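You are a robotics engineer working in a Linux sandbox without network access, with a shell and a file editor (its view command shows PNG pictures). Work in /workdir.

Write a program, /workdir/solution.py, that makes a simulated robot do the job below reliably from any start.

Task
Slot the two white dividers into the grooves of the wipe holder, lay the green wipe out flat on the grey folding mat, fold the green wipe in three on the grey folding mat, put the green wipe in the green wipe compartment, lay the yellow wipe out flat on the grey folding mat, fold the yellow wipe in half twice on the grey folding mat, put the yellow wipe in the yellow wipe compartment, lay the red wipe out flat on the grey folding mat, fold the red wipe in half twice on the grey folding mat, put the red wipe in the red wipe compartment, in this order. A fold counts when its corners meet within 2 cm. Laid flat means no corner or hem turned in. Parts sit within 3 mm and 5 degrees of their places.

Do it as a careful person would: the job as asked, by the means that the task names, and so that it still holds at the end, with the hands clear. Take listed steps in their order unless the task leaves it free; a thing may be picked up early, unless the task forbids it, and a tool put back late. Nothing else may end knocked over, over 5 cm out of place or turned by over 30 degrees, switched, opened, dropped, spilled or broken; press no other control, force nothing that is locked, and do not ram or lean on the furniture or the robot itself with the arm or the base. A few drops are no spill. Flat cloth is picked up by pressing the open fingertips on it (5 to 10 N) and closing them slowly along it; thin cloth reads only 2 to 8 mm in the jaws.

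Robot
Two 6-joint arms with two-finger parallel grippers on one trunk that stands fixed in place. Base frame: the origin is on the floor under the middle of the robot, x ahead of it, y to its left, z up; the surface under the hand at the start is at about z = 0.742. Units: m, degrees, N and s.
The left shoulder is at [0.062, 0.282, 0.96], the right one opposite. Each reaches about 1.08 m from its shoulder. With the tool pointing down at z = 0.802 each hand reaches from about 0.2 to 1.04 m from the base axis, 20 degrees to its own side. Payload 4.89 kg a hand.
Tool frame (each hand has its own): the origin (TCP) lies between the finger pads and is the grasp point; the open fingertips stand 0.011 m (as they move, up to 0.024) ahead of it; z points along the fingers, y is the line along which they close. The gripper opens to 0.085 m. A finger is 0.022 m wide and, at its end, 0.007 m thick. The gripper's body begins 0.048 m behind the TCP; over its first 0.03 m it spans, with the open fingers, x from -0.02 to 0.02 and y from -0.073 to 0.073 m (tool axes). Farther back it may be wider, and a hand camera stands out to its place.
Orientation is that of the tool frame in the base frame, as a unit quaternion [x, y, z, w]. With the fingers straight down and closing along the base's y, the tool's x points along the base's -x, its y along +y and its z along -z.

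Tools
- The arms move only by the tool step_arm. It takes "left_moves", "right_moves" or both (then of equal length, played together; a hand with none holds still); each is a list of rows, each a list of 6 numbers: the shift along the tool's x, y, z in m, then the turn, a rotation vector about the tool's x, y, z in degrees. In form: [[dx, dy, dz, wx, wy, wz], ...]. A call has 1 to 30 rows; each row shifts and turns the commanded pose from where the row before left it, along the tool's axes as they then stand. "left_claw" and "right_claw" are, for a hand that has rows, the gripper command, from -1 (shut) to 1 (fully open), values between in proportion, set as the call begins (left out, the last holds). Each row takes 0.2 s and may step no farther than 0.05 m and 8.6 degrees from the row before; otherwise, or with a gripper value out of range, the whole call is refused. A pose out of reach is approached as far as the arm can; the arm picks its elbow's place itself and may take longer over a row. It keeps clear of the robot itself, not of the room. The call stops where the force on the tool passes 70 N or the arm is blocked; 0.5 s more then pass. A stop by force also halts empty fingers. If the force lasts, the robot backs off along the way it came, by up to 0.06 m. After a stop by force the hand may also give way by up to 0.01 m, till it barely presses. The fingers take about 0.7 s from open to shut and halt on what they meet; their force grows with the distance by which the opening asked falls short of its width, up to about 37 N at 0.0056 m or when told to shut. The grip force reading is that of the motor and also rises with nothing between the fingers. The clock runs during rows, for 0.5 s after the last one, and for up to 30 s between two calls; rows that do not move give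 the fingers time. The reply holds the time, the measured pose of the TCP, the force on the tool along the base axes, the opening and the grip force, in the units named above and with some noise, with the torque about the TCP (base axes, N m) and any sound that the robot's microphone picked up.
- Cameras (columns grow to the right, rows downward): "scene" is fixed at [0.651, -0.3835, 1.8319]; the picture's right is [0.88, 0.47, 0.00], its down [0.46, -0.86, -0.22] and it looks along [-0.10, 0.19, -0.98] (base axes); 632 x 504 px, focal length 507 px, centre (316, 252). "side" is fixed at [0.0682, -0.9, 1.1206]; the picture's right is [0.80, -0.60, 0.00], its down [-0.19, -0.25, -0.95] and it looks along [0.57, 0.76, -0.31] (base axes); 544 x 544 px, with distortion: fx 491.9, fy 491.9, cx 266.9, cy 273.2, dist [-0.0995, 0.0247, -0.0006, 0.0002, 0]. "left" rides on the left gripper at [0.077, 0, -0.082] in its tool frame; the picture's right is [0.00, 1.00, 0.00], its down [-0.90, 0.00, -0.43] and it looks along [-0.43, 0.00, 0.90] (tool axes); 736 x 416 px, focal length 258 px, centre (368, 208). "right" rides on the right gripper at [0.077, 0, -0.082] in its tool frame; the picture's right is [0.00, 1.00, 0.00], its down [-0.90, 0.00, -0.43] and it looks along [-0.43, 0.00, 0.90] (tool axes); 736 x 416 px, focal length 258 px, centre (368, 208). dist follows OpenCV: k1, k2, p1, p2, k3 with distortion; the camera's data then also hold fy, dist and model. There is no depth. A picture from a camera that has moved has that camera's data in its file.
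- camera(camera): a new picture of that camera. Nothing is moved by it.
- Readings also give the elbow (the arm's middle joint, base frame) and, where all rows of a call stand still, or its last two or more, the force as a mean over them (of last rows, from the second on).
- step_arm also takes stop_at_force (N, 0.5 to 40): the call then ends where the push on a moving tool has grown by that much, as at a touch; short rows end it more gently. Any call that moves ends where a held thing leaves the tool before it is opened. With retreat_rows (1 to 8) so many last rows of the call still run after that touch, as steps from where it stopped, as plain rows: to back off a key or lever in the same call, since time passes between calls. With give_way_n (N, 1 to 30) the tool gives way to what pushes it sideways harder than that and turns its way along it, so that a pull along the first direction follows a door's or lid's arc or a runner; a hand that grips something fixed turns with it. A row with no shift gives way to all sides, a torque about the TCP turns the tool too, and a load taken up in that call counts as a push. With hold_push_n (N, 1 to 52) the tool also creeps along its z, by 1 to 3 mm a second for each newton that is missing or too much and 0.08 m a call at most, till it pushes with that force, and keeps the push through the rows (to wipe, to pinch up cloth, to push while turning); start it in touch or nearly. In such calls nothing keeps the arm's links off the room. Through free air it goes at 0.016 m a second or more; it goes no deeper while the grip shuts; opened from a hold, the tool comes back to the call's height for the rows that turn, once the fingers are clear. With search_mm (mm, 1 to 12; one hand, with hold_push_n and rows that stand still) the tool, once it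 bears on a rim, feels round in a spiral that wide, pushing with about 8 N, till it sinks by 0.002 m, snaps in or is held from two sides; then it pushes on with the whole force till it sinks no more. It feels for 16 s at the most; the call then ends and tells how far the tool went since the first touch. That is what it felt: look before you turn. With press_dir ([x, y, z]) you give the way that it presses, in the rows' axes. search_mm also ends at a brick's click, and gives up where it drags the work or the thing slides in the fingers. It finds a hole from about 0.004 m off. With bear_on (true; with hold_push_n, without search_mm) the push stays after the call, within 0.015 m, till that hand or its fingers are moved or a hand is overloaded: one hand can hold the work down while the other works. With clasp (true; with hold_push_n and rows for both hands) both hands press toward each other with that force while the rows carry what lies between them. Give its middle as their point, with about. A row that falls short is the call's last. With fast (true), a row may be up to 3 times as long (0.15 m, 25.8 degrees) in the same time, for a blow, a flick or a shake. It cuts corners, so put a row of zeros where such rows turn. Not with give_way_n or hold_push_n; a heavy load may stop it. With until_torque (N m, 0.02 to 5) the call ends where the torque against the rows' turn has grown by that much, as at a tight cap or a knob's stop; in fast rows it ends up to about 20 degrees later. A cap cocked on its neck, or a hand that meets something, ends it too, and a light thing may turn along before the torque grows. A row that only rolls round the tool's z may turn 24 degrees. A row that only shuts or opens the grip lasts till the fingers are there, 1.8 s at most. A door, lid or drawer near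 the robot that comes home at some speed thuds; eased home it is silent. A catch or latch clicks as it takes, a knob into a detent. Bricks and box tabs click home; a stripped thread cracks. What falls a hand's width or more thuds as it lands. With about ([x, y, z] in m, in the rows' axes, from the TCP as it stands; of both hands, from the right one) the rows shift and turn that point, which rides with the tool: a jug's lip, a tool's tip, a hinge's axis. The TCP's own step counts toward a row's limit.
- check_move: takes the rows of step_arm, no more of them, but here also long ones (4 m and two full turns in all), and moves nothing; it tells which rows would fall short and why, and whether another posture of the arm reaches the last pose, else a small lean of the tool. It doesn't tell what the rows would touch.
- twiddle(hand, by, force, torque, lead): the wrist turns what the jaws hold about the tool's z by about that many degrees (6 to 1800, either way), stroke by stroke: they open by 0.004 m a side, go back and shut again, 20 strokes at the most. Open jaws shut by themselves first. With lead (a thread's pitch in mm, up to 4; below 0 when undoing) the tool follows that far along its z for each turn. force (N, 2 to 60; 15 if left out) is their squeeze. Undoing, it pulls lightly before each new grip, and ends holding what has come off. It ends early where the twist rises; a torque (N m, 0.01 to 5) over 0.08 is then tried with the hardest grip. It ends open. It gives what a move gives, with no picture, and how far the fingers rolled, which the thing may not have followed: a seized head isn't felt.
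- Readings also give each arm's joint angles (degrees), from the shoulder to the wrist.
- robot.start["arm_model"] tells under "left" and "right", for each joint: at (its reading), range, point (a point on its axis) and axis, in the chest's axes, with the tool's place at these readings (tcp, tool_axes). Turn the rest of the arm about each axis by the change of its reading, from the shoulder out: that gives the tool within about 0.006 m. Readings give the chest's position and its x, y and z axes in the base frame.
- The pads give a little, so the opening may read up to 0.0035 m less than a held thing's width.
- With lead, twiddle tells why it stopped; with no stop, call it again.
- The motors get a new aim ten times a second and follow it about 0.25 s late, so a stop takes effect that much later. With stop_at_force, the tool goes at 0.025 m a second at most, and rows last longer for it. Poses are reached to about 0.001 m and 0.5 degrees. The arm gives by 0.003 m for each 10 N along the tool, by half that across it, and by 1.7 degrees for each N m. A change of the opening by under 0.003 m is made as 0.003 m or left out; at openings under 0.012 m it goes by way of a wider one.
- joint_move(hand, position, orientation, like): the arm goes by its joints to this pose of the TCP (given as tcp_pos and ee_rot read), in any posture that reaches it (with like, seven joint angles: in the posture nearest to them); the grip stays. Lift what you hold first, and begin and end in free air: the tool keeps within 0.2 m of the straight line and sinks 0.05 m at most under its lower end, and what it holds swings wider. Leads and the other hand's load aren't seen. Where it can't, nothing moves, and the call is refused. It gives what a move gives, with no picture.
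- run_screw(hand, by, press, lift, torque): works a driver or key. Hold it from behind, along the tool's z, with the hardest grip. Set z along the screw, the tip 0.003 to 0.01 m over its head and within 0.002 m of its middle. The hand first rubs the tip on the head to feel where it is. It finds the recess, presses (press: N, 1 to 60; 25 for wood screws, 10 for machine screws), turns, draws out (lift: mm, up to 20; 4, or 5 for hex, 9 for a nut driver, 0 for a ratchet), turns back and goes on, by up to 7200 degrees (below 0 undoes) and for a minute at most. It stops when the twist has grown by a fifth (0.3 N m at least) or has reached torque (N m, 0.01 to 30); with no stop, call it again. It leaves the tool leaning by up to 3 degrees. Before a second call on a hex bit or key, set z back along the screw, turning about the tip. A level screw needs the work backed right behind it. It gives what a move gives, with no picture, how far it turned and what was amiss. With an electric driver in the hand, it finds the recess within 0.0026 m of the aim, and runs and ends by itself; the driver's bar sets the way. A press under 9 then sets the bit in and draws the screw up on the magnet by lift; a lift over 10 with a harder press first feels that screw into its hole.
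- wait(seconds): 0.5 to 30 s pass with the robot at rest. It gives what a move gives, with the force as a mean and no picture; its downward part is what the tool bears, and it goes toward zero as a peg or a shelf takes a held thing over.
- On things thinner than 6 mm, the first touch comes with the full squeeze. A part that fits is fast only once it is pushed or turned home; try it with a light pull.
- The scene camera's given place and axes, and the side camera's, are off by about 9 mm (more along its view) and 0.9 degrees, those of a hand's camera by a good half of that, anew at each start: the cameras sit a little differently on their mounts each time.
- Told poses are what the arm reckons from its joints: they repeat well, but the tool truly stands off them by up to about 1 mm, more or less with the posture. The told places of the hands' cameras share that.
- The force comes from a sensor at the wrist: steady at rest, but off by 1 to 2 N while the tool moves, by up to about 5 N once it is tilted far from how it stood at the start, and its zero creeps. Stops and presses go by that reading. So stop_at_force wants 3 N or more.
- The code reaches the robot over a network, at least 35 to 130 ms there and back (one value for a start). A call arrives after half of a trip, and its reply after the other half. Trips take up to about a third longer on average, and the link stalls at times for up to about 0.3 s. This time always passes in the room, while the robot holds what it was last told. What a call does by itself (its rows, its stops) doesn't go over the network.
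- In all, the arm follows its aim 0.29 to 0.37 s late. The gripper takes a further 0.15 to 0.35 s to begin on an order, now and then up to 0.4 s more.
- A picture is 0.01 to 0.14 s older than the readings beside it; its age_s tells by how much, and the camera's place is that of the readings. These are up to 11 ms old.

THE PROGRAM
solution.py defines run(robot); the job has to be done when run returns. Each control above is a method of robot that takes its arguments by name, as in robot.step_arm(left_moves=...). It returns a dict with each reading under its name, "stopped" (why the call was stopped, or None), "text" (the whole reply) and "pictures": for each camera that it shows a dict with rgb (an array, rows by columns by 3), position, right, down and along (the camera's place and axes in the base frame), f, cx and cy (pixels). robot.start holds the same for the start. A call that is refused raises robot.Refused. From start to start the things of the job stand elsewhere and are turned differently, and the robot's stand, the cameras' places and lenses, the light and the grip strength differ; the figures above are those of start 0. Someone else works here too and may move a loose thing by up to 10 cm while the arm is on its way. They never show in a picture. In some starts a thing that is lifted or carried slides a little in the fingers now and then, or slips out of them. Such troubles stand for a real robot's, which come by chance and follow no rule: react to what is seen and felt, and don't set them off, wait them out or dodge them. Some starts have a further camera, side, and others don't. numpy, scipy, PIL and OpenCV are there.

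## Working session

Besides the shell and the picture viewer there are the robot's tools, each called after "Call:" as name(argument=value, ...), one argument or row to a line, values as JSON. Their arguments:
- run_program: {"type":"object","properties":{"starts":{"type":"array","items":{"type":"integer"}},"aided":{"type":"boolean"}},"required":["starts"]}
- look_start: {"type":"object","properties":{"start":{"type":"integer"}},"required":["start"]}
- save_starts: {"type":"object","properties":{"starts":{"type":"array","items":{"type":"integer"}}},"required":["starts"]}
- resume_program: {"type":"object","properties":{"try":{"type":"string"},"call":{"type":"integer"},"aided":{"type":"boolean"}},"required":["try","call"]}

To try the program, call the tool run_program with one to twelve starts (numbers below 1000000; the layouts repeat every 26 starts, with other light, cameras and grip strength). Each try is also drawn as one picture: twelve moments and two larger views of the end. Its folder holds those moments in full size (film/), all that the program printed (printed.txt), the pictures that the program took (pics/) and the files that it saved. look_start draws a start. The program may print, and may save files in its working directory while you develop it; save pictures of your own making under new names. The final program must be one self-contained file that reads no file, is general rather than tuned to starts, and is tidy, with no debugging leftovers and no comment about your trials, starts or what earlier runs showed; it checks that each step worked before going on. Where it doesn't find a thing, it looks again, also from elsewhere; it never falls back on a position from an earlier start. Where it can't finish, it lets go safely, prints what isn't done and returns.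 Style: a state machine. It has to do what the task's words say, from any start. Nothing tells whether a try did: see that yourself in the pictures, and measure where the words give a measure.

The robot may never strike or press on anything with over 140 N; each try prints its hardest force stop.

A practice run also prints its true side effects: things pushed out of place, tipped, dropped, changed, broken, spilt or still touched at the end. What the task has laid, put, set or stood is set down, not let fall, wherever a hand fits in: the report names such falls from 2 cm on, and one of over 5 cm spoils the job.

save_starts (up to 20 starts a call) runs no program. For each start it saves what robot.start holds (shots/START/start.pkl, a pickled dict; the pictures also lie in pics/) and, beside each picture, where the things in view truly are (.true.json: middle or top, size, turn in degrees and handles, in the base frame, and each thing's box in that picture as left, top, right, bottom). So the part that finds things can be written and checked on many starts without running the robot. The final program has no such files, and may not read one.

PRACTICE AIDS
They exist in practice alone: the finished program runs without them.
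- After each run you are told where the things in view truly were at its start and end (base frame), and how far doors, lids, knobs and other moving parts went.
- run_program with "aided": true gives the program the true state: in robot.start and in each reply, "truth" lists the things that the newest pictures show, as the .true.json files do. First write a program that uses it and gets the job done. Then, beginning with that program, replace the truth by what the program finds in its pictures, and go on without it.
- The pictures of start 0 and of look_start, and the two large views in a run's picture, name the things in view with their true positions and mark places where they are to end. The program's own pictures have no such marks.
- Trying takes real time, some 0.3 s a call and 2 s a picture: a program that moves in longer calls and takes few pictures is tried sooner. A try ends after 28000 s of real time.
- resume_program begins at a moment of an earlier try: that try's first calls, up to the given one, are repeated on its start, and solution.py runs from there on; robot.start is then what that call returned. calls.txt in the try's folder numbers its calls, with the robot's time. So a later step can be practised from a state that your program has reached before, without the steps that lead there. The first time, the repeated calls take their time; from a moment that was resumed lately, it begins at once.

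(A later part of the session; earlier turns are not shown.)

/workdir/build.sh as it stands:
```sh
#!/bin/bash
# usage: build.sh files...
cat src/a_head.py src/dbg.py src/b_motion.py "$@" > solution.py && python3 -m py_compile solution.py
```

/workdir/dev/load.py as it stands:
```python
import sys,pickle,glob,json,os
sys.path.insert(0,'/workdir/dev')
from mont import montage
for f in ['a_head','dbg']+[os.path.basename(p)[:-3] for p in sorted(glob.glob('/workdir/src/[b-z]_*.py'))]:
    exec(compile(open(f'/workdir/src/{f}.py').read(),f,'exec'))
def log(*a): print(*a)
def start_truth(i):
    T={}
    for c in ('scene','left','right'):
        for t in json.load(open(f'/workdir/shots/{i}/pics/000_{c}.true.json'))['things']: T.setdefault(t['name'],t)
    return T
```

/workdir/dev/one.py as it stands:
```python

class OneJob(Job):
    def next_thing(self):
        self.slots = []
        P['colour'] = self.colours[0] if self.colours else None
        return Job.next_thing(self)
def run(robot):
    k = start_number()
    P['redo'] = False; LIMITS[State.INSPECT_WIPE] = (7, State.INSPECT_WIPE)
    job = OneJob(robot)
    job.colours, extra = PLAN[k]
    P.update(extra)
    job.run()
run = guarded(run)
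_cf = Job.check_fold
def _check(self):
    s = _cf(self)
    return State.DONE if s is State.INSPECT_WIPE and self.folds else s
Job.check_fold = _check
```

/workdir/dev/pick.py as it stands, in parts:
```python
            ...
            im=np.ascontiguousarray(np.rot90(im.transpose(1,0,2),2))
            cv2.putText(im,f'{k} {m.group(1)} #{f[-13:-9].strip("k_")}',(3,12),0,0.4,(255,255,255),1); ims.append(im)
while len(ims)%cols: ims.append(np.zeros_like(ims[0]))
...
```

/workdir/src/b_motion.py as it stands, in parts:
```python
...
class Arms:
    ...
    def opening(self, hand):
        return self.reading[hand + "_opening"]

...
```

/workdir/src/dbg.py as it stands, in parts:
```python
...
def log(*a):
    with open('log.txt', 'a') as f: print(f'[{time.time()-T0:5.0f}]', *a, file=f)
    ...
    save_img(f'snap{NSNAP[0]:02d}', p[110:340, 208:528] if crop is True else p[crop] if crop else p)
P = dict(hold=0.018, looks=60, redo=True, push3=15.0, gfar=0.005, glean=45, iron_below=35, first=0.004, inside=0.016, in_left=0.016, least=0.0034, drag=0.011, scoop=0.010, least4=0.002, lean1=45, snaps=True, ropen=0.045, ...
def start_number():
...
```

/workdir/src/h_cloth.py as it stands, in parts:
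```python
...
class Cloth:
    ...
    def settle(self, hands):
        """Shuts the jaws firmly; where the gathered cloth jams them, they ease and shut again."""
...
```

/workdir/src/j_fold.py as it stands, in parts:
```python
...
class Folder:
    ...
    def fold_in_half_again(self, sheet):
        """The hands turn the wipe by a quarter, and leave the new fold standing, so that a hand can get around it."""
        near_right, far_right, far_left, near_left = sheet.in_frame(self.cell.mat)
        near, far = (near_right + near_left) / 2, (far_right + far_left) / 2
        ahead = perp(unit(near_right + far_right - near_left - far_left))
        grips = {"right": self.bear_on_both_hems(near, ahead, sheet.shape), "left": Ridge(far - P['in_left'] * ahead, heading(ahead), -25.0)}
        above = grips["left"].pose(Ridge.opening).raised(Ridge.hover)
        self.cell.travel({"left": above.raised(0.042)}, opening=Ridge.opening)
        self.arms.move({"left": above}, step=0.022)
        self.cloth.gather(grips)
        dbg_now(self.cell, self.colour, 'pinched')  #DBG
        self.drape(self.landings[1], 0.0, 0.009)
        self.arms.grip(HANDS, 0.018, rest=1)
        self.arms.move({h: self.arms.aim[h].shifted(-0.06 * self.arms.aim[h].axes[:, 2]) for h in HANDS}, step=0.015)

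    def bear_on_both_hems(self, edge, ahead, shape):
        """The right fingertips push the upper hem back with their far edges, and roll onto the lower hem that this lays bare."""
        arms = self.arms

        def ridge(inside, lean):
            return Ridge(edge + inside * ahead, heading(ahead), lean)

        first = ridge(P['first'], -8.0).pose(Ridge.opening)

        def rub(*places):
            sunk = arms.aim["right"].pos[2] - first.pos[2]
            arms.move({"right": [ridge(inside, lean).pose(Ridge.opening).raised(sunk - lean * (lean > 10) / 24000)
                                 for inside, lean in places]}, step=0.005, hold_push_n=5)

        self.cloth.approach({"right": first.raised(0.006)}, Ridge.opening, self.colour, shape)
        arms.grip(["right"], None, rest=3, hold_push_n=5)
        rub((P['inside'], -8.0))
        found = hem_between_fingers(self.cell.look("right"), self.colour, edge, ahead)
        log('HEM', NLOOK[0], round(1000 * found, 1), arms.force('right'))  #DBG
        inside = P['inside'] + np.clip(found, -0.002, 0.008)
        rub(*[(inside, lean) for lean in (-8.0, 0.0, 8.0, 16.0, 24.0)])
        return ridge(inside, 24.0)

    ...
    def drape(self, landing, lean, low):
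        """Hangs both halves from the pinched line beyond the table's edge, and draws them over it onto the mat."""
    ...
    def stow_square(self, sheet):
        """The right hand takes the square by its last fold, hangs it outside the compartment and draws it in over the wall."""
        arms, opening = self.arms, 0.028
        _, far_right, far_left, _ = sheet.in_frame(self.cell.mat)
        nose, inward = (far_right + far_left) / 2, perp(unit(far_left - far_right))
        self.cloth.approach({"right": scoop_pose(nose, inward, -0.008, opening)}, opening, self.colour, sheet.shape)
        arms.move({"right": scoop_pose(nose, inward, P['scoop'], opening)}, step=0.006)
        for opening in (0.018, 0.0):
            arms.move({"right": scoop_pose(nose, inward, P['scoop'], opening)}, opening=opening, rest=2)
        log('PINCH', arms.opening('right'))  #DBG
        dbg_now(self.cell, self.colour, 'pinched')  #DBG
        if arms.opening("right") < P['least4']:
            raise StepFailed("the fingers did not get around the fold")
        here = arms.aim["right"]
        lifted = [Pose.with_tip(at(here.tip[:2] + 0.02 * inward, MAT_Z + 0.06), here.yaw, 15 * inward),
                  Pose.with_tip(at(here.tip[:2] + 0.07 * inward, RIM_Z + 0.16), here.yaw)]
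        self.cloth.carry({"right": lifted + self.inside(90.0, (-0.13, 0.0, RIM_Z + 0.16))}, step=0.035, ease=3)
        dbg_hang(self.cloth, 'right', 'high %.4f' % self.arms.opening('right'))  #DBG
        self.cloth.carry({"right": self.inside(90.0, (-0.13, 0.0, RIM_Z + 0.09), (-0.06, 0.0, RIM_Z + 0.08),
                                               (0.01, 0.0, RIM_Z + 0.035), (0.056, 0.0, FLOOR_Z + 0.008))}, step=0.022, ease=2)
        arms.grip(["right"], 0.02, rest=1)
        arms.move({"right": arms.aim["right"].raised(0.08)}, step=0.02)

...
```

```bash
cd /workdir; cat > dev/stage2.py <<'E'
# per fold-2: corner offsets per stage, in the order top(outer,left) inner-left inner-right bottom(outer,right); u = away from fold 2, v = toward hems
import re,sys,numpy as np
for k in sys.argv[2:]:
    L=open(f'runs/{sys.argv[1]}_start{k}/log.txt').read().split('\n'); st=[]; order=None
    for l in L:
        m=re.search(r'TRUE (look0|look1|pinched|look2|STOWED) ([yr]) \S+ ((?:-?\d+,-?\d+,-?\d+ ?){4})|(HANG) high( \S+)? ((?:-?\d+,-?\d+,-?\d+ ?){4})',l)
        if not m: continue
        tag=m.group(1) or 'hang'; c=np.array([[int(x) for x in p.split(',')] for p in (m.group(3) or m.group(6)).split()])
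        if tag=='look0':
            near=np.argsort(c[:,0])[:2]; far=np.argsort(c[:,0])[2:]
            order=[near[np.argmax(c[near,1])],far[np.argmax(c[far,1])],far[np.argmin(c[far,1])],near[np.argmin(c[near,1])]]; st=[]; continue
        c=c[order]
        if tag=='look1' or (tag=='pinched' and st and st[-1][0]=='look1'):
            mid=c[:,1].mean(); u=np.abs(c[:,1]-mid); v=-c[:,0]
        elif tag=='hang':
            if not st or st[-1][0]!='pinched' or len(st)>2: continue
            u,v=-c[:,2],-c[:,1]
        elif tag=='pinched': continue
        else: u,v=-c[:,0],-c[:,1]
        st.append((tag,u-u.mean(),v-v.mean()))
        if tag in('STOWED',): 
            print(k.rjust(3),' | '.join('%s u%s v%s'%(t[0]+t[-1],','.join('%.0f'%x for x in u),','.join('%.0f'%x for x in v)) for t,u,v in st)); st=[]
    if len(st)>2: print(k.rjust(3),' | '.join('%s u%s v%s'%(t[0]+t[-1],','.join('%.0f'%x for x in u),','.join('%.0f'%x for x in v)) for t,u,v in st))
E
python3 dev/stage2.py 092 41 48 9 35 27 22 23 5 24 15 | sed 's/-0\b/0/g'; cat dev/tents.py; python3 dev/tents.py 092 r 2 6 1.3 41 48 9 35 27 22 23 5 24 15
```

```text
 41 l1 u-2,2,2,-2 v-2,0,2,0 | pd u-4,4,2,-2 v-6,4,2,0 | hg u-8,6,6,-5 v1,10,-6,-4 | l2 u-2,6,4,-8 v0,8,-6,-1 | SD u-2,5,4,-7 v-5,6,0,0
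 48 l1 u2,-2,2,-2 v-1,-1,1,0 | pd u-1,1,3,-3 v-8,-2,6,4 | hg u-1,1,5,-4 v-3,2,3,-2 | l2 u2,0,2,-6 v-4,4,2,-4 | SD u4,2,2,-8 v-6,2,4,2
  9 l1 u0,0,0,0 v-2,0,1,0 | pd u-3,3,2,-2 v-6,0,7,-1 | hg u-2,1,6,-5 v-14,0,12,2 | l2 u0,0,1,-1 v-12,2,12,-2 | SD u-27,55,-12,-15 v65,-20,-107,61
 35 l1 u0,0,0,0 v-1,0,0,1 | pd u-2,2,1,-1 v-1,2,0,-2 | hg u-6,6,4,-3 v-2,0,3,0 | l2 u-1,4,1,-4 v-2,0,1,0 | SD u2,5,1,-7 v-6,0,2,4
 27 l1 u-2,2,-1,1 v-3,2,1,1 | pd u-4,4,1,-1 v-3,4,2,-2 | hg u-8,6,6,-4 v-2,6,-2,-2 | l2 u-5,7,6,-8 v-1,6,-3,-2 | SD u-2,6,4,-8 v-6,4,0,2
 22 l1 u0,0,-2,2 v3,-11,5,4 | pd u-4,4,0,0 v-6,-6,10,2 | hg u0,10,0,-9 v-5,-7,13,0 | l2 u2,8,-2,-8 v-4,-9,8,6 | SD u-3,8,3,-8 v-3,-5,5,3
 23 l1 u-4,4,0,0 v0,2,0,0 | pd u-8,8,4,-4 v-2,0,2,0 | hg u-5,15,2,-13 v-7,6,1,0 | l2 u-2,14,-2,-10 v3,9,-7,-5 | SD u-9,10,9,-11 v3,5,-7,-1
  5 l1 u-2,2,-1,1 v-4,3,3,-2 | pd u-2,2,-1,1 v-6,2,4,-2 | hg u-12,6,7,-1 v5,2,-2,-6 | l2 u-4,4,4,-4 v-3,3,0,1 | SD u-3,5,3,-6 v-8,0,2,4
 24 l1 u2,-2,2,-2 v-1,1,0,0 | pd u0,0,4,-4 v0,3,4,-8 | hg u-1,2,4,-6 v-18,8,11,0 | l2 u2,2,4,-8 v-6,4,6,-6 | SD u1,3,4,-8 v-2,4,5,-6
 15 l1 u-2,2,1,-1 v-2,0,2,0 | pd u-10,10,3,-3 v-6,-5,9,3 | hg u-12,8,-2,8 v-6,5,16,-15 | l2 u-6,4,-14,16 v-6,2,15,-12 | SD u-17,-9,16,10 v-2,4,2,-4
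"""python3 dev/tents.py RUN hand fold(1|2) cols scale starts"""
import sys,re,pickle,glob,cv2,numpy as np
run,hand,fold,cols,sc=sys.argv[1],sys.argv[2],sys.argv[3],int(sys.argv[4]),float(sys.argv[5]); ims=[]
for k in sys.argv[6:]:
    for l in open(f'runs/{run}_start{k}/log.txt'):
        m=re.search(r'TENT (\w+) (\d+) (\d+) \[.*, (\S+)\]',l)
        if m and m.group(1)[0] in hand and (float(m.group(4))!=0)==(fold=='2'):
            d=pickle.load(open(glob.glob(f'runs/{run}_start{k}/look{int(m.group(2)):03d}_*.pkl')[0],'rb'))
            im=np.ascontiguousarray(np.clip(d['pic']['rgb'][185:295,298:438,::-1]*1.4,0,255)).astype(np.uint8)
            im=cv2.resize(im,None,fx=sc,fy=sc,interpolation=cv2.INTER_CUBIC); cv2.putText(im,f'{k}{m.group(1)[0]} o{m.group(3)}',(3,12),0,0.4,(255,255,255),1); ims.append(im)
while len(ims)%cols: ims.append(np.zeros_like(ims[0]))
cv2.imwrite('tmp/v.png',np.vstack([np.hstack(ims[i:i+cols]) for i in range(0,len(ims),cols)]))
```

View /workdir/tmp/v.png

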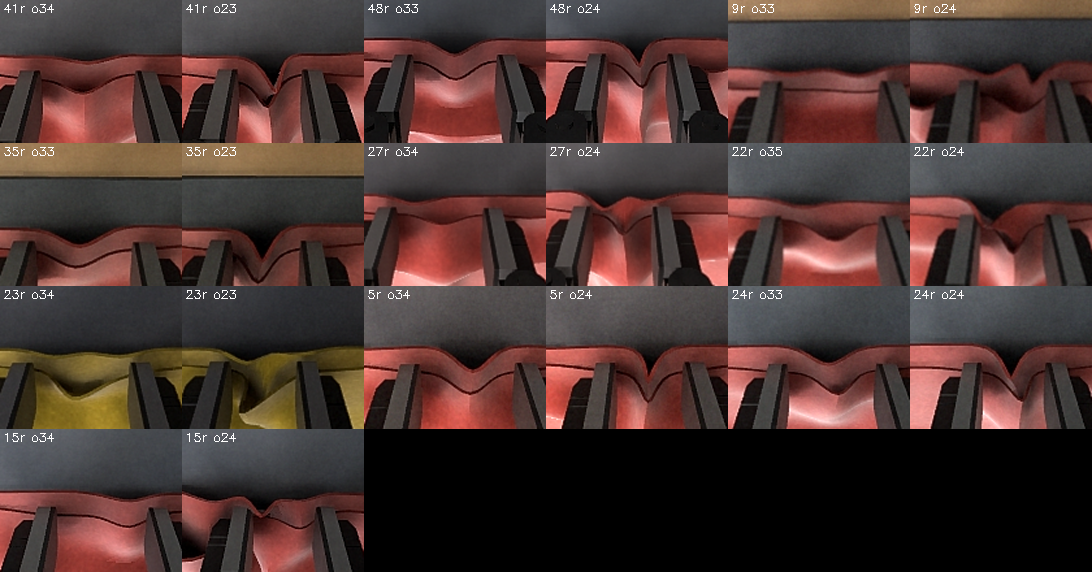

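```bash
cd /workdir; cat > dev/hems.py <<'E'
"""python3 dev/hems.py RUN cols scale starts: picture after the drag, then the tents"""
import sys,re,pickle,glob,cv2,numpy as np
run,cols,sc=sys.argv[1],int(sys.argv[2]),float(sys.argv[3]); ims=[]; import os; pat=os.environ.get('PAT','HEM|ROLLED')
for k in sys.argv[4:]:
    for l in open(f'runs/{run}_start{k}/log.txt'):
        m=re.search(r'(%s) (\d+)'%pat,l)
        if m:
            d=pickle.load(open(glob.glob(f'runs/{run}_start{k}/look{int(m.group(2)):03d}_*.pkl')[0],'rb'))
            im=np.ascontiguousarray(np.clip(d['pic']['rgb'][200:280,278:458,::-1]*1.5,0,255)).astype(np.uint8)
            im=cv2.resize(im,None,fx=sc,fy=sc,interpolation=cv2.INTER_CUBIC); cv2.putText(im,f'{k} {m.group(1)}',(3,12),0,0.4,(255,255,255),1); ims.append(im)
while len(ims)%cols: ims.append(np.zeros_like(ims[0]))
cv2.imwrite('tmp/v.png',np.vstack([np.hstack(ims[i:i+cols]) for i in range(0,len(ims),cols)]))
E
python3 dev/hems.py 092 5 1.4 41 48 9 35 27 22 23 5 24 15; for k in 48 27 15; do grep -A12 "HEM" runs/092_start$k/log.txt | grep -E "t=" | cut -c9-150 | sed -E 's/\([0-9.]+s, real [0-9.]+\) //; s/ l \[.*//' | grep " r " | head -4; grep TENT runs/092_start$k/log.txt | tail -2 | head -1; done
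```

```text
  t=147.3 r [0.4474, 0.0066, 0.7673] e2 F[-3.1, -0.7, 7.7] o0.0453 {'hold_push_n': 5}  
  t=151.4 r [0.4473, 0.0064, 0.7672] e2 F[-1.4, -1.4, 7.9] o0.0453
  t=152.8 r [0.4462, 0.0067, 0.7686] e2 F[0.1, -3.8, 8.2] o0.0332
  t=154.4 r [0.4445, 0.0066, 0.7692] e2 F[1.2, -2.4, 6.5] o0.0239
[  313] TENT right 28 24 [0.4553, 0.0071, 0.3, 24.0]
  t=172.8 r [0.4789, 0.0066, 0.7669] e1 F[-2.2, -1.5, 9.3] o0.0456 {'hold_push_n': 5}  
  t=177.2 r [0.4787, 0.0064, 0.767] e3 F[1.1, -0.5, 8.1] o0.0452
  t=178.7 r [0.4777, 0.0065, 0.7684] e3 F[2.3, -2.1, 4.0] o0.0335
  t=180.3 r [0.4792, 0.007, 0.7694] e1 F[3.3, -3.8, 7.4] o0.0236
[  375] TENT right 30 24 [0.488, 0.007, -0.1, 24.0]
  t=157.0 r [0.4788, -0.0908, 0.7664] e2 F[-0.6, 0.1, 7.5] o0.0456 {'hold_push_n': 5}  
  t=161.6 r [0.4789, -0.0908, 0.7663] e2 F[-2.1, 1.2, 8.4] o0.0456
  t=163.2 r [0.4765, -0.0911, 0.7678] e2 F[4.1, 5.0, 8.6] o0.0343
  t=164.9 r [0.4754, -0.0907, 0.7688] e2 F[3.0, 4.5, 10.8] o0.0235
[  366] TENT right 28 24 [0.4857, -0.0917, -0.4, 24.0]
```

View /workdir/tmp/v.png

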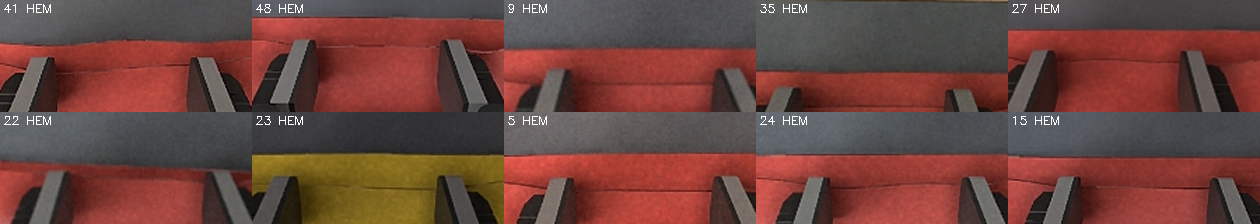

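```bash
cd /workdir; cat dev/pick.py; N=1 python3 dev/pick.py 092 'look2 [yr]' 0.095 5 1.35 41 48 9 35 27 22 23 5 24 15
```

```text
"""top views of the looks that precede TRUE lines matching a pattern: python3 dev/pick.py RUN 'look2 g' half cols scale starts..."""
import sys,re,glob
sys.path.insert(0,'/workdir/dev')
from load import *
run,pat,half,cols,scale=sys.argv[1],sys.argv[2],float(sys.argv[3]),int(sys.argv[4]),float(sys.argv[5])
ims=[]; nmax=int(os.environ.get('N',99))
for k in sys.argv[6:]:
    n=0
    for l in open(f'runs/{run}_start{k}/log.txt'):
        m=re.search(r' look (\d+) (\w+)',l)
        if m: f=f'runs/{run}_start{k}/look{int(m.group(1)):03d}_{m.group(2)}.pkl'
        m=re.search(r'TRUE ('+pat+')',l)
        if m and n<nmax:
            n+=1
            d=pickle.load(open(f,'rb')); p=d['pic']; p['rgb']=p['rgb'].astype(np.float32)*d['gains'].astype(np.float32); v=View(d['name'],p,d['error'])
            c={'g':'green','y':'yellow','r':'red'}[re.search(r'TRUE \S+ (.)',l).group(1)]; t=d['truth'][c+' wipe']
            top=TopView(v,np.array(t['centre'][:2]),half,cell=0.001/scale)
            im=np.clip(top.rgb*float(os.environ.get('G',1.3)),0,255).astype(np.uint8)[...,::-1].copy()
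            if not os.environ.get('NOMARK'):
                for q in t['own_corners']:
                    u=top.to_pixels(v.on_plane(v.project(np.array(q)),MAT_Z)); cv2.circle(im,(int(u[0]),int(u[1])),2,(255,0,255),-1)
            im=np.ascontiguousarray(np.rot90(im.transpose(1,0,2),2))
            cv2.putText(im,f'{k} {m.group(1)} #{f[-13:-9].strip("k_")}',(3,12),0,0.4,(255,255,255),1); ims.append(im)
while len(ims)%cols: ims.append(np.zeros_like(ims[0]))
cv2.imwrite('tmp/v.png',np.vstack([np.hstack(ims[i:i+cols]) for i in range(0,len(ims),cols)]))
```

View /workdir/tmp/v.png

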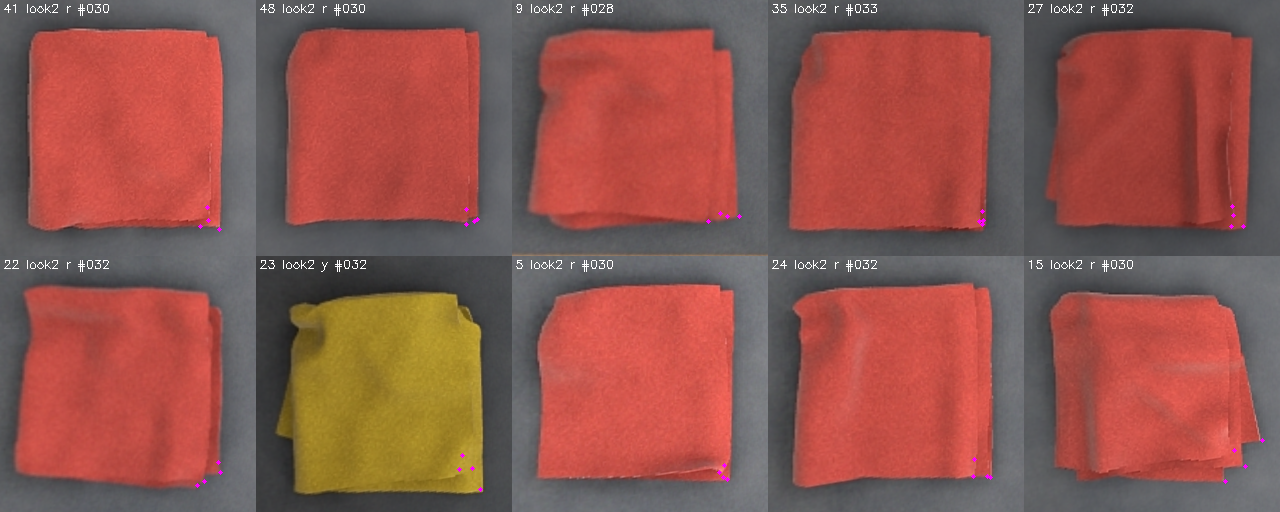

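```bash
cd /workdir; python3 - <<'E'
def sub(f,a,b):
    s=open(f).read(); assert s.count(a)==1,(f,a,s.count(a)); open(f,'w').write(s.replace(a,b))
sub('src/j_fold.py',"sunk - lean * (lean > 10) / 24000","sunk - np.interp(lean, (8.0, 20.0), (0.0, 0.001))")
sub('src/j_fold.py',"(-8.0, 0.0, 8.0, 16.0, 24.0)])\n        return ridge(inside, 24.0)","np.linspace(-8.0, P['roll'], 7)])\n        return ridge(inside, P['roll'])")
sub('src/j_fold.py',"step=0.005, hold_push_n=5)","step=0.005, hold_push_n=P['rub'])")
sub('src/j_fold.py',"        log('PINCH', arms.opening('right'))  #DBG\n","        log('PINCH', arms.opening('right'))  #DBG\n        self.cloth.settle([\"right\"])\n        log('PINCH', arms.opening('right'))  #DBG\n")
sub('src/j_fold.py',"self.drape(self.landings[1], 0.0, 0.009)","self.drape(self.landings[1], 0.0, 0.010)")
sub('src/dbg.py',"first=0.004, inside=0.016, ","first=0.0016, inside=0.0136, roll=34.0, rub=6.0, ")
sub('src/dbg.py',"snaps=True","snaps=False")
E
cat > dev/plan.py <<'E'
A, B = {}, dict(roll=28.0, inside=0.0142, first=-0.0008)
PLAN = {41:(['red'],A), 48:(['red'],B), 9:(['red'],A), 35:(['red'],B), 27:(['red'],A), 22:(['red'],A), 23:(['yellow'],A), 5:(['red'],B), 24:(['red'],B), 15:(['red'],A), 49:(['yellow'],B), 1:(['red'],B)}
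E
./build.sh src/[c-k]_*.py dev/plan.py dev/one.py
```

```text
(no output)
```

Call:
run_program(
  starts=[41,48,9,35,27,22,23,5,24,15,49,1],
  aided=true,
)

```text
start 41: the program ran to its end; ended at 250 s after 139 calls; force stops 0; side effects: none; picture: runs/093_start41/film.png
truly, at the start (base frame, m): white divider middle [0.801, -0.465, 0.78], turned -90.0 degrees; white divider middle [0.845, -0.465, 0.78], turned -90.0 degrees; green wipe middle [0.879, -0.055, 0.755], its own corners [[0.899, -0.02, 0.741], [0.836, 0.043, 0.754], [0.821, -0.149, 0.741], [0.955, -0.166, 0.743]], 35% lying open; grey folding mat top [0.588, -0.105, 0.741], turned -90.0 degrees; green wipe compartment top [0.694, -0.473, 0.744], turned -90.0 degrees; yellow wipe middle [0.502, 0.266, 0.754], its own corners [[0.509, 0.233, 0.741], [0.572, 0.181, 0.751], [0.485, 0.322, 0.751], [0.423, 0.372, 0.742]], 31% lying open; yellow wipe compartment top [0.532, -0.387, 0.744], turned -90.0 degrees; red wipe middle [0.824, 0.27, 0.757], its own corners [[0.802, 0.282, 0.741], [0.737, 0.228, 0.759], [0.847, 0.274, 0.764], [0.929, 0.318, 0.744]], 28% lying open; red wipe compartment top [0.532, -0.559, 0.744], turned -90.0 degrees
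truly, at the end (base frame, m): white divider middle [0.801, -0.465, 0.78], turned -90.0 degrees; white divider middle [0.845, -0.465, 0.78], turned -90.0 degrees; green wipe middle [0.879, -0.055, 0.755], its own corners [[0.899, -0.02, 0.741], [0.836, 0.043, 0.754], [0.821, -0.149, 0.741], [0.955, -0.166, 0.743]], 35% lying open; grey folding mat top [0.588, -0.105, 0.741], turned -90.0 degrees; green wipe compartment top [0.694, -0.473, 0.744], turned -90.0 degrees; yellow wipe middle [0.502, 0.266, 0.754], its own corners [[0.509, 0.233, 0.741], [0.572, 0.181, 0.751], [0.485, 0.322, 0.751], [0.423, 0.372, 0.742]], 31% lying open; yellow wipe compartment top [0.532, -0.387, 0.744], turned -90.0 degrees; red wipe middle [0.531, -0.091, 0.747], its own corners [[0.458, -0.205, 0.743], [0.465, 0.021, 0.742], [0.463, 0.016, 0.745], [0.467, -0.201, 0.752]], 43% lying open; red wipe compartment top [0.532, -0.559, 0.744], turned -90.0 degrees
fold: a hand met something on its way
Not done: the red wipe

start 48: the program ran to its end; ended at 232 s after 137 calls; force stops 1, the hardest at 70 N; side effects: none; picture: runs/093_start48/film.png
truly, at the start (base frame, m): white divider middle [0.701, -0.365, 0.78], turned -90.0 degrees; white divider middle [0.745, -0.365, 0.78], turned -90.0 degrees; green wipe middle [0.773, 0.045, 0.754], its own corners [[0.785, 0.086, 0.741], [0.719, 0.136, 0.751], [0.746, -0.054, 0.741], [0.844, -0.058, 0.743]], 34% lying open; grey folding mat top [0.488, -0.005, 0.741], turned -90.0 degrees; green wipe compartment top [0.594, -0.373, 0.744], turned -90.0 degrees; yellow wipe middle [0.43, 0.308, 0.756], its own corners [[0.41, 0.272, 0.741], [0.478, 0.209, 0.756], [0.455, 0.411, 0.741], [0.35, 0.363, 0.742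]], 28% lying open; yellow wipe compartment top [0.432, -0.287, 0.744], turned -90.0 degrees; red wipe middle [0.723, 0.384, 0.755], its own corners [[0.694, 0.367, 0.741], [0.644, 0.306, 0.748], [0.828, 0.401, 0.741], [0.799, 0.49, 0.742]], 35% lying open; red wipe compartment top [0.432, -0.459, 0.744], turned -90.0 degrees
truly, at the end (base frame, m): white divider middle [0.701, -0.365, 0.78], turned -90.0 degrees; white divider middle [0.745, -0.365, 0.78], turned -90.0 degrees; green wipe middle [0.773, 0.045, 0.754], its own corners [[0.785, 0.086, 0.741], [0.719, 0.136, 0.751], [0.746, -0.054, 0.741], [0.844, -0.058, 0.743]], 34% lying open; grey folding mat top [0.488, -0.005, 0.741], turned -90.0 degrees; green wipe compartment top [0.594, -0.373, 0.744], turned -90.0 degrees; yellow wipe middle [0.43, 0.308, 0.756], its own corners [[0.41, 0.272, 0.741], [0.478, 0.209, 0.756], [0.455, 0.411, 0.741], [0.35, 0.363, 0.742]], 28% lying open; yellow wipe compartment top [0.432, -0.287, 0.744], turned -90.0 degrees; red wipe middle [0.48, 0.013, 0.744], its own corners [[0.616, -0.117, 0.753], [0.62, 0.106, 0.742], [0.346, 0.07, 0.742], [0.351, -0.113, 0.751]], 86% lying open; red wipe compartment top [0.432, -0.459, 0.744], turned -90.0 degrees
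Not done: the red wipe

start 9: the program ran to its end; ended at 248 s after 145 calls; force stops 0; side effects: none; picture: runs/093_start9/film.png
truly, at the start (base frame, m): white divider middle [0.851, -0.315, 0.78], turned -90.0 degrees; white divider middle [0.895, -0.315, 0.78], turned -90.0 degrees; green wipe middle [0.945, 0.1, 0.756], its own corners [[0.969, 0.131, 0.741], [0.907, 0.194, 0.763], [0.848, 0.034, 0.741], [0.963, -0.002, 0.745]], 31% lying open; grey folding mat top [0.638, 0.045, 0.741], turned -90.0 degrees; green wipe compartment top [0.744, -0.323, 0.744], turned -90.0 degrees; yellow wipe middle [0.548, 0.394, 0.756], its own corners [[0.52, 0.358, 0.741], [0.583, 0.293, 0.75], [0.608, 0.481, 0.741], [0.471, 0.508, 0.744]], 36% lying open; yellow wipe compartment top [0.582, -0.237, 0.744], turned -90.0 degrees; red wipe middle [0.806, 0.421, 0.756], its own corners [[0.778, 0.449, 0.741], [0.701, 0.412, 0.753], [0.884, 0.385, 0.742], [0.916, 0.487, 0.746]], 35% lying open; red wipe compartment top [0.582, -0.409, 0.744], turned -90.0 degrees
truly, at the end (base frame, m): white divider middle [0.851, -0.315, 0.78], turned -90.0 degrees; white divider middle [0.895, -0.315, 0.78], turned -90.0 degrees; green wipe middle [0.945, 0.1, 0.756], its own corners [[0.969, 0.131, 0.741], [0.907, 0.194, 0.763], [0.848, 0.034, 0.741], [0.963, -0.002, 0.745]], 31% lying open; grey folding mat top [0.638, 0.045, 0.741], turned -90.0 degrees; green wipe compartment top [0.744, -0.323, 0.744], turned -90.0 degrees; yellow wipe middle [0.548, 0.394, 0.756], its own corners [[0.52, 0.358, 0.741], [0.583, 0.293, 0.75], [0.608, 0.481, 0.741], [0.471, 0.508, 0.744]], 36% lying open; yellow wipe compartment top [0.582, -0.237, 0.744],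 turned -90.0 degrees; red wipe middle [0.583, -0.402, 0.749], its own corners [[0.514, -0.465, 0.746], [0.514, -0.464, 0.749], [0.51, -0.471, 0.752], [0.536, -0.454, 0.757]], 26% lying open; red wipe compartment top [0.582, -0.409, 0.744], turned -90.0 degrees
Done.

start 35: the program ran to its end; ended at 222 s after 141 calls; force stops 0; side effects: none; picture: runs/093_start35/film.png
truly, at the start (base frame, m): white divider middle [0.851, -0.315, 0.78], turned -90.0 degrees; white divider middle [0.895, -0.315, 0.78], turned -90.0 degrees; green wipe middle [0.945, 0.1, 0.756], its own corners [[0.969, 0.131, 0.741], [0.907, 0.194, 0.763], [0.848, 0.034, 0.741], [0.963, -0.002, 0.745]], 31% lying open; grey folding mat top [0.638, 0.045, 0.741], turned -90.0 degrees; green wipe compartment top [0.744, -0.323, 0.744], turned -90.0 degrees; yellow wipe middle [0.548, 0.394, 0.756], its own corners [[0.52, 0.358, 0.741], [0.583, 0.293, 0.75], [0.608, 0.481, 0.741], [0.471, 0.508, 0.744]], 36% lying open; yellow wipe compartment top [0.582, -0.237, 0.744], turned -90.0 degrees; red wipe middle [0.806, 0.421, 0.756], its own corners [[0.778, 0.449, 0.741], [0.701, 0.412, 0.753], [0.884, 0.385, 0.742], [0.916, 0.487, 0.746]], 35% lying open; red wipe compartment top [0.582, -0.409, 0.744], turned -90.0 degrees
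truly, at the end (base frame, m): white divider middle [0.851, -0.315, 0.78], turned -90.0 degrees; white divider middle [0.895, -0.315, 0.78], turned -90.0 degrees; green wipe middle [0.945, 0.1, 0.756], its own corners [[0.969, 0.131, 0.741], [0.907, 0.194, 0.763], [0.848, 0.034, 0.741], [0.963, -0.002, 0.745]], 31% lying open; grey folding mat top [0.638, 0.045, 0.741], turned -90.0 degrees; green wipe compartment top [0.744, -0.323, 0.744], turned -90.0 degrees; yellow wipe middle [0.548, 0.394, 0.756], its own corners [[0.52, 0.358, 0.741], [0.583, 0.293, 0.75], [0.608, 0.481, 0.741], [0.471, 0.508, 0.744]], 36% lying open; yellow wipe compartment top [0.582, -0.237, 0.744], turned -90.0 degrees; red wipe middle [0.585, -0.409, 0.748], its own corners [[0.518, -0.474, 0.752], [0.515, -0.47, 0.751], [0.515, -0.473, 0.749], [0.53, -0.476, 0.748]], 26% lying open; red wipe compartment top [0.582, -0.409, 0.744], turned -90.0 degrees
Done.

start 27: the program ran to its end; ended at 203 s after 123 calls; force stops 0; side effects: none; picture: runs/093_start27/film.png
truly, at the start (base frame, m): white divider middle [0.751, -0.365, 0.78], turned -90.0 degrees; white divider middle [0.795, -0.365, 0.78], turned -90.0 degrees; green wipe middle [0.838, 0.109, 0.756], its own corners [[0.867, 0.136, 0.741], [0.816, 0.206, 0.761], [0.777, 0.029, 0.741], [0.871, 0.016, 0.743]], 26% lying open; grey folding mat top [0.538, -0.005, 0.741], turned -90.0 degrees; green wipe compartment top [0.644, -0.373, 0.744], turned -90.0 degrees; yellow wipe middle [0.483, 0.299, 0.756], its own corners [[0.458, 0.273, 0.741], [0.521, 0.206, 0.758], [0.549, 0.387, 0.741], [0.451, 0.408, 0.742]], 30% lying open; yellow wipe compartment top [0.482, -0.287, 0.744], turned -90.0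 degrees; red wipe middle [0.72, 0.341, 0.755], its own corners [[0.682, 0.363, 0.741], [0.62, 0.293, 0.756], [0.81, 0.301, 0.741], [0.819, 0.417, 0.742]], 33% lying open; red wipe compartment top [0.482, -0.459, 0.744], turned -90.0 degrees
truly, at the end (base frame, m): white divider middle [0.751, -0.365, 0.78], turned -90.0 degrees; white divider middle [0.795, -0.365, 0.78], turned -90.0 degrees; green wipe middle [0.838, 0.109, 0.756], its own corners [[0.867, 0.136, 0.741], [0.816, 0.206, 0.761], [0.777, 0.029, 0.741], [0.871, 0.016, 0.743]], 26% lying open; grey folding mat top [0.538, -0.005, 0.741], turned -90.0 degrees; green wipe compartment top [0.644, -0.373, 0.744], turned -90.0 degrees; yellow wipe middle [0.483, 0.299, 0.756], its own corners [[0.458, 0.273, 0.741], [0.521, 0.206, 0.758], [0.549, 0.387, 0.741], [0.451, 0.408, 0.742]], 30% lying open; yellow wipe compartment top [0.482, -0.287, 0.744], turned -90.0 degrees; red wipe middle [0.485, -0.456, 0.749], its own corners [[0.419, -0.523, 0.752], [0.425, -0.507, 0.745], [0.419, -0.527, 0.748], [0.417, -0.527, 0.75]], 26% lying open; red wipe compartment top [0.482, -0.459, 0.744], turned -90.0 degrees
Done.

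start 22: the program ran to its end; ended at 248 s after 145 calls; force stops 0; side effects: none; picture: runs/093_start22/film.png
truly, at the start (base frame, m): white divider middle [0.701, -0.365, 0.78], turned -90.0 degrees; white divider middle [0.745, -0.365, 0.78], turned -90.0 degrees; green wipe middle [0.773, 0.044, 0.754], its own corners [[0.785, 0.085, 0.741], [0.719, 0.136, 0.751], [0.746, -0.054, 0.741], [0.843, -0.058, 0.743]], 34% lying open; grey folding mat top [0.488, -0.005, 0.741], turned -90.0 degrees; green wipe compartment top [0.594, -0.373, 0.744], turned -90.0 degrees; yellow wipe middle [0.43, 0.308, 0.756], its own corners [[0.41, 0.272, 0.741], [0.478, 0.209, 0.756], [0.455, 0.411, 0.741], [0.35, 0.363, 0.742]], 28% lying open; yellow wipe compartment top [0.432, -0.287, 0.744], turned -90.0 degrees; red wipe middle [0.723, 0.383, 0.755], its own corners [[0.694, 0.367, 0.741], [0.645, 0.306, 0.748], [0.828, 0.4, 0.741], [0.799, 0.49, 0.742]], 35% lying open; red wipe compartment top [0.432, -0.459, 0.744], turned -90.0 degrees
truly, at the end (base frame, m): white divider middle [0.701, -0.365, 0.78], turned -90.0 degrees; white divider middle [0.745, -0.365, 0.78], turned -90.0 degrees; green wipe middle [0.773, 0.044, 0.754], its own corners [[0.785, 0.085, 0.741], [0.719, 0.136, 0.751], [0.746, -0.054, 0.741], [0.843, -0.058, 0.743]], 34% lying open; grey folding mat top [0.488, -0.005, 0.741], turned -90.0 degrees; green wipe compartment top [0.594, -0.373, 0.744], turned -90.0 degrees; yellow wipe middle [0.43, 0.308, 0.756], its own corners [[0.41, 0.272, 0.741], [0.478, 0.209, 0.756], [0.455, 0.411, 0.741], [0.35, 0.363, 0.742]], 28% lying open; yellow wipe compartment top [0.432, -0.287, 0.744], turned -90.0 degrees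; red wipe middle [0.401, -0.435, 0.764], its own corners [[0.404, -0.317, 0.751], [0.289, -0.464, 0.742], [0.372, -0.509, 0.75], [0.373, -0.524, 0.746]], 36% lying open; red wipe compartment top [0.432, -0.459, 0.744], turned -90.0 degrees
Done.

start 23: the program ran to its end; ended at 199 s after 125 calls; force stops 0; side effects: none; picture: runs/093_start23/film.png
truly, at the start (base frame, m): white divider middle [0.751, -0.465, 0.78], turned -90.0 degrees; white divider middle [0.795, -0.465, 0.78], turned -90.0 degrees; green wipe middle [0.848, 0.019, 0.757], its own corners [[0.874, 0.054, 0.741], [0.816, 0.109, 0.757], [0.859, -0.016, 0.741], [0.899, -0.078, 0.743]], 25% lying open; grey folding mat top [0.538, -0.105, 0.741], turned -90.0 degrees; green wipe compartment top [0.644, -0.473, 0.744], turned -90.0 degrees; yellow wipe middle [0.479, 0.278, 0.757], its own corners [[0.471, 0.247, 0.741], [0.559, 0.216, 0.751], [0.514, 0.382, 0.741], [0.384, 0.355, 0.741]], 33% lying open; yellow wipe compartment top [0.482, -0.387, 0.744], turned -90.0 degrees; red wipe middle [0.72, 0.24, 0.755], its own corners [[0.682, 0.263, 0.741], [0.62, 0.193, 0.756], [0.81, 0.2, 0.741], [0.819, 0.316, 0.742]], 33% lying open; red wipe compartment top [0.482, -0.559, 0.744], turned -90.0 degrees
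truly, at the end (base frame, m): white divider middle [0.751, -0.465, 0.78], turned -90.0 degrees; white divider middle [0.795, -0.465, 0.78], turned -90.0 degrees; green wipe middle [0.848, 0.019, 0.757], its own corners [[0.874, 0.054, 0.741], [0.816, 0.109, 0.757], [0.859, -0.016, 0.741], [0.899, -0.078, 0.743]], 25% lying open; grey folding mat top [0.538, -0.105, 0.741], turned -90.0 degrees; green wipe compartment top [0.644, -0.473, 0.744], turned -90.0 degrees; yellow wipe middle [0.493, -0.385, 0.749], its own corners [[0.412, -0.442, 0.751], [0.444, -0.462, 0.751], [0.456, -0.462, 0.745], [0.43, -0.441, 0.769]], 28% lying open; yellow wipe compartment top [0.482, -0.387, 0.744], turned -90.0 degrees; red wipe middle [0.72, 0.24, 0.755], its own corners [[0.682, 0.263, 0.741], [0.62, 0.193, 0.756], [0.81, 0.2, 0.741], [0.819, 0.316, 0.742]], 33% lying open; red wipe compartment top [0.482, -0.559, 0.744], turned -90.0 degrees
Done.

start 5: the program ran to its end; ended at 207 s after 124 calls; force stops 0; side effects: none; picture: runs/093_start5/film.png
truly, at the start (base frame, m): white divider middle [0.801, -0.365, 0.78], turned -90.0 degrees; white divider middle [0.845, -0.365, 0.78], turned -90.0 degrees; green wipe middle [0.883, 0.09, 0.757], its own corners [[0.896, 0.126, 0.741], [0.83, 0.182, 0.761], [0.881, -0.026, 0.75], [0.893, 0.008, 0.741]], 28% lying open; grey folding mat top [0.588, -0.005, 0.741], turned -90.0 degrees; green wipe compartment top [0.694, -0.373, 0.744], turned -90.0 degrees; yellow wipe middle [0.545, 0.321, 0.755], its own corners [[0.543, 0.292, 0.741], [0.601, 0.228, 0.755], [0.515, 0.383, 0.743], [0.524, 0.403, 0.741]], 26% lying open; yellow wipe compartment top [0.532, -0.287, 0.744], turned -90.0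 degrees; red wipe middle [0.814, 0.385, 0.754], its own corners [[0.773, 0.41, 0.741], [0.715, 0.346, 0.751], [0.909, 0.335, 0.741], [0.929, 0.454, 0.743]], 33% lying open; red wipe compartment top [0.532, -0.459, 0.744], turned -90.0 degrees
truly, at the end (base frame, m): white divider middle [0.801, -0.365, 0.78], turned -90.0 degrees; white divider middle [0.845, -0.365, 0.78], turned -90.0 degrees; green wipe middle [0.883, 0.09, 0.757], its own corners [[0.896, 0.126, 0.741], [0.83, 0.182, 0.761], [0.881, -0.026, 0.75], [0.893, 0.008, 0.741]], 28% lying open; grey folding mat top [0.588, -0.005, 0.741], turned -90.0 degrees; green wipe compartment top [0.694, -0.373, 0.744], turned -90.0 degrees; yellow wipe middle [0.545, 0.321, 0.755], its own corners [[0.543, 0.292, 0.741], [0.601, 0.228, 0.755], [0.515, 0.383, 0.743], [0.524, 0.403, 0.741]], 26% lying open; yellow wipe compartment top [0.532, -0.287, 0.744], turned -90.0 degrees; red wipe middle [0.544, -0.459, 0.749], its own corners [[0.472, -0.525, 0.751], [0.503, -0.53, 0.764], [0.483, -0.523, 0.745], [0.472, -0.521, 0.748]], 27% lying open; red wipe compartment top [0.532, -0.459, 0.744], turned -90.0 degrees
Done.

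start 24: the program ran to its end; ended at 184 s after 106 calls; force stops 0; side effects: none; picture: runs/093_start24/film.png
truly, at the start (base frame, m): white divider middle [0.801, -0.465, 0.78], turned -90.0 degrees; white divider middle [0.845, -0.465, 0.78], turned -90.0 degrees; green wipe middle [0.909, 0.005, 0.755], its own corners [[0.916, 0.046, 0.741], [0.874, 0.11, 0.754], [0.9, -0.082, 0.745], [0.988, -0.037, 0.743]], 29% lying open; grey folding mat top [0.588, -0.105, 0.741], turned -90.0 degrees; green wipe compartment top [0.694, -0.473, 0.744], turned -90.0 degrees; yellow wipe middle [0.526, 0.265, 0.755], its own corners [[0.499, 0.227, 0.741], [0.56, 0.16, 0.755], [0.589, 0.354, 0.741], [0.443, 0.379, 0.743]], 38% lying open; yellow wipe compartment top [0.532, -0.387, 0.744], turned -90.0 degrees; red wipe middle [0.77, 0.24, 0.755], its own corners [[0.732, 0.263, 0.741], [0.67, 0.193, 0.756], [0.86, 0.2, 0.741], [0.869, 0.316, 0.742]], 33% lying open; red wipe compartment top [0.532, -0.559, 0.744], turned -90.0 degrees
truly, at the end (base frame, m): white divider middle [0.801, -0.465, 0.78], turned -90.0 degrees; white divider middle [0.845, -0.465, 0.78], turned -90.0 degrees; green wipe middle [0.909, 0.005, 0.755], its own corners [[0.916, 0.046, 0.741], [0.874, 0.11, 0.754], [0.9, -0.082, 0.745], [0.988, -0.037, 0.743]], 29% lying open; grey folding mat top [0.588, -0.105, 0.741], turned -90.0 degrees; green wipe compartment top [0.694, -0.473, 0.744], turned -90.0 degrees; yellow wipe middle [0.526, 0.265, 0.755], its own corners [[0.499, 0.227, 0.741], [0.56, 0.16, 0.755], [0.589, 0.354, 0.741], [0.443, 0.379, 0.743]], 38% lying open; yellow wipe compartment top [0.532, -0.387, 0.744], turned -90.0 degrees; red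 wipe middle [0.538, -0.557, 0.749], its own corners [[0.47, -0.625, 0.75], [0.482, -0.623, 0.747], [0.468, -0.617, 0.752], [0.466, -0.616, 0.749]], 26% lying open; red wipe compartment top [0.532, -0.559, 0.744], turned -90.0 degrees
Done.

start 15: the program ran to its end; ended at 241 s after 144 calls; force stops 0; side effects: none; picture: runs/093_start15/film.png
truly, at the start (base frame, m): white divider middle [0.801, -0.465, 0.78], turned -90.0 degrees; white divider middle [0.845, -0.465, 0.78], turned -90.0 degrees; green wipe middle [0.879, -0.055, 0.755], its own corners [[0.899, -0.019, 0.741], [0.836, 0.044, 0.754], [0.821, -0.149, 0.741], [0.955, -0.166, 0.743]], 35% lying open; grey folding mat top [0.588, -0.105, 0.741], turned -90.0 degrees; green wipe compartment top [0.694, -0.473, 0.744], turned -90.0 degrees; yellow wipe middle [0.502, 0.266, 0.754], its own corners [[0.509, 0.233, 0.741], [0.572, 0.181, 0.751], [0.485, 0.322, 0.751], [0.422, 0.372, 0.742]], 31% lying open; yellow wipe compartment top [0.532, -0.387, 0.744], turned -90.0 degrees; red wipe middle [0.824, 0.271, 0.757], its own corners [[0.801, 0.282, 0.741], [0.737, 0.229, 0.759], [0.847, 0.274, 0.764], [0.929, 0.318, 0.744]], 28% lying open; red wipe compartment top [0.532, -0.559, 0.744], turned -90.0 degrees
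truly, at the end (base frame, m): white divider middle [0.801, -0.465, 0.78], turned -90.0 degrees; white divider middle [0.845, -0.465, 0.78], turned -90.0 degrees; green wipe middle [0.879, -0.055, 0.755], its own corners [[0.899, -0.019, 0.741], [0.836, 0.044, 0.754], [0.821, -0.149, 0.741], [0.955, -0.166, 0.743]], 35% lying open; grey folding mat top [0.588, -0.105, 0.741], turned -90.0 degrees; green wipe compartment top [0.694, -0.473, 0.744], turned -90.0 degrees; yellow wipe middle [0.502, 0.266, 0.754], its own corners [[0.509, 0.233, 0.741], [0.572, 0.181, 0.751], [0.485, 0.322, 0.751], [0.422, 0.372, 0.742]], 31% lying open; yellow wipe compartment top [0.532, -0.387, 0.744], turned -90.0 degrees; red wipe middle [0.54, -0.554, 0.749], its own corners [[0.482, -0.608, 0.761], [0.479, -0.619, 0.754], [0.453, -0.613, 0.752], [0.48, -0.618, 0.752]], 28% lying open; red wipe compartment top [0.532, -0.559, 0.744], turned -90.0 degrees
Done.

start 49: the program ran to its end; ended at 183 s after 116 calls; force stops 1, the hardest at 70 N; side effects: none; picture: runs/093_start49/film.png
truly, at the start (base frame, m): white divider middle [0.751, -0.465, 0.78], turned -90.0 degrees; white divider middle [0.795, -0.465, 0.78], turned -90.0 degrees; green wipe middle [0.848, 0.02, 0.757], its own corners [[0.874, 0.055, 0.741], [0.815, 0.109, 0.757], [0.859, -0.016, 0.741], [0.899, -0.077, 0.743]], 25% lying open; grey folding mat top [0.538, -0.105, 0.741], turned -90.0 degrees; green wipe compartment top [0.644, -0.473, 0.744], turned -90.0 degrees; yellow wipe middle [0.479, 0.278, 0.757], its own corners [[0.471, 0.247, 0.741], [0.559, 0.216, 0.751], [0.514, 0.382, 0.741], [0.384, 0.355, 0.741]], 33% lying open; yellow wipe compartment top [0.482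, -0.387, 0.744], turned -90.0 degrees; red wipe middle [0.72, 0.241, 0.755], its own corners [[0.682, 0.263, 0.741], [0.62, 0.193, 0.756], [0.81, 0.201, 0.741], [0.819, 0.317, 0.742]], 33% lying open; red wipe compartment top [0.482, -0.559, 0.744], turned -90.0 degrees
truly, at the end (base frame, m): white divider middle [0.751, -0.465, 0.78], turned -90.0 degrees; white divider middle [0.795, -0.465, 0.78], turned -90.0 degrees; green wipe middle [0.848, 0.02, 0.757], its own corners [[0.874, 0.055, 0.741], [0.815, 0.109, 0.757], [0.859, -0.016, 0.741], [0.899, -0.077, 0.743]], 25% lying open; grey folding mat top [0.538, -0.105, 0.741], turned -90.0 degrees; green wipe compartment top [0.644, -0.473, 0.744], turned -90.0 degrees; yellow wipe middle [0.598, -0.002, 0.753], its own corners [[0.611, 0.046, 0.742], [0.603, -0.049, 0.742], [0.466, -0.081, 0.746], [0.518, -0.072, 0.742]], 34% lying open; yellow wipe compartment top [0.482, -0.387, 0.744], turned -90.0 degrees; red wipe middle [0.72, 0.241, 0.755], its own corners [[0.682, 0.263, 0.741], [0.62, 0.193, 0.756], [0.81, 0.201, 0.741], [0.819, 0.317, 0.742]], 33% lying open; red wipe compartment top [0.482, -0.559, 0.744], turned -90.0 degrees
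spread: the wipe slipped from the fingers
spread: a hand did not get to its place
Not done: the yellow wipe

start 1: the program ran to its end; ended at 230 s after 141 calls; force stops 0; side effects: none; picture: runs/093_start1/film.png
truly, at the start (base frame, m): white divider middle [0.751, -0.365, 0.78], turned -90.0 degrees; white divider middle [0.795, -0.365, 0.78], turned -90.0 degrees; green wipe middle [0.838, 0.109, 0.756], its own corners [[0.867, 0.136, 0.741], [0.816, 0.205, 0.761], [0.777, 0.029, 0.741], [0.871, 0.015, 0.743]], 26% lying open; grey folding mat top [0.538, -0.005, 0.741], turned -90.0 degrees; green wipe compartment top [0.644, -0.373, 0.744], turned -90.0 degrees; yellow wipe middle [0.483, 0.298, 0.756], its own corners [[0.459, 0.273, 0.741], [0.521, 0.205, 0.758], [0.55, 0.387, 0.741], [0.451, 0.408, 0.742]], 30% lying open; yellow wipe compartment top [0.482, -0.287, 0.744], turned -90.0 degrees; red wipe middle [0.72, 0.34, 0.755], its own corners [[0.682, 0.363, 0.741], [0.62, 0.293, 0.756], [0.81, 0.3, 0.741], [0.819, 0.416, 0.742]], 33% lying open; red wipe compartment top [0.482, -0.459, 0.744], turned -90.0 degrees
truly, at the end (base frame, m): white divider middle [0.751, -0.365, 0.78], turned -90.0 degrees; white divider middle [0.795, -0.365, 0.78], turned -90.0 degrees; green wipe middle [0.838, 0.109, 0.756], its own corners [[0.867, 0.136, 0.741], [0.816, 0.205, 0.761], [0.777, 0.029, 0.741], [0.871, 0.015, 0.743]], 26% lying open; grey folding mat top [0.538, -0.005, 0.741], turned -90.0 degrees; green wipe compartment top [0.644, -0.373, 0.744], turned -90.0 degrees; yellow wipe middle [0.483, 0.298, 0.756], its own corners [[0.458, 0.273, 0.741], [0.521, 0.206, 0.758], [0.55, 0.387, 0.741], [0.451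, 0.408, 0.742]], 30% lying open; yellow wipe compartment top [0.482, -0.287, 0.744], turned -90.0 degrees; red wipe middle [0.485, -0.462, 0.748], its own corners [[0.41, -0.52, 0.753], [0.414, -0.525, 0.755], [0.429, -0.531, 0.745], [0.42, -0.515, 0.762]], 27% lying open; red wipe compartment top [0.482, -0.459, 0.744], turned -90.0 degrees
Done.
```

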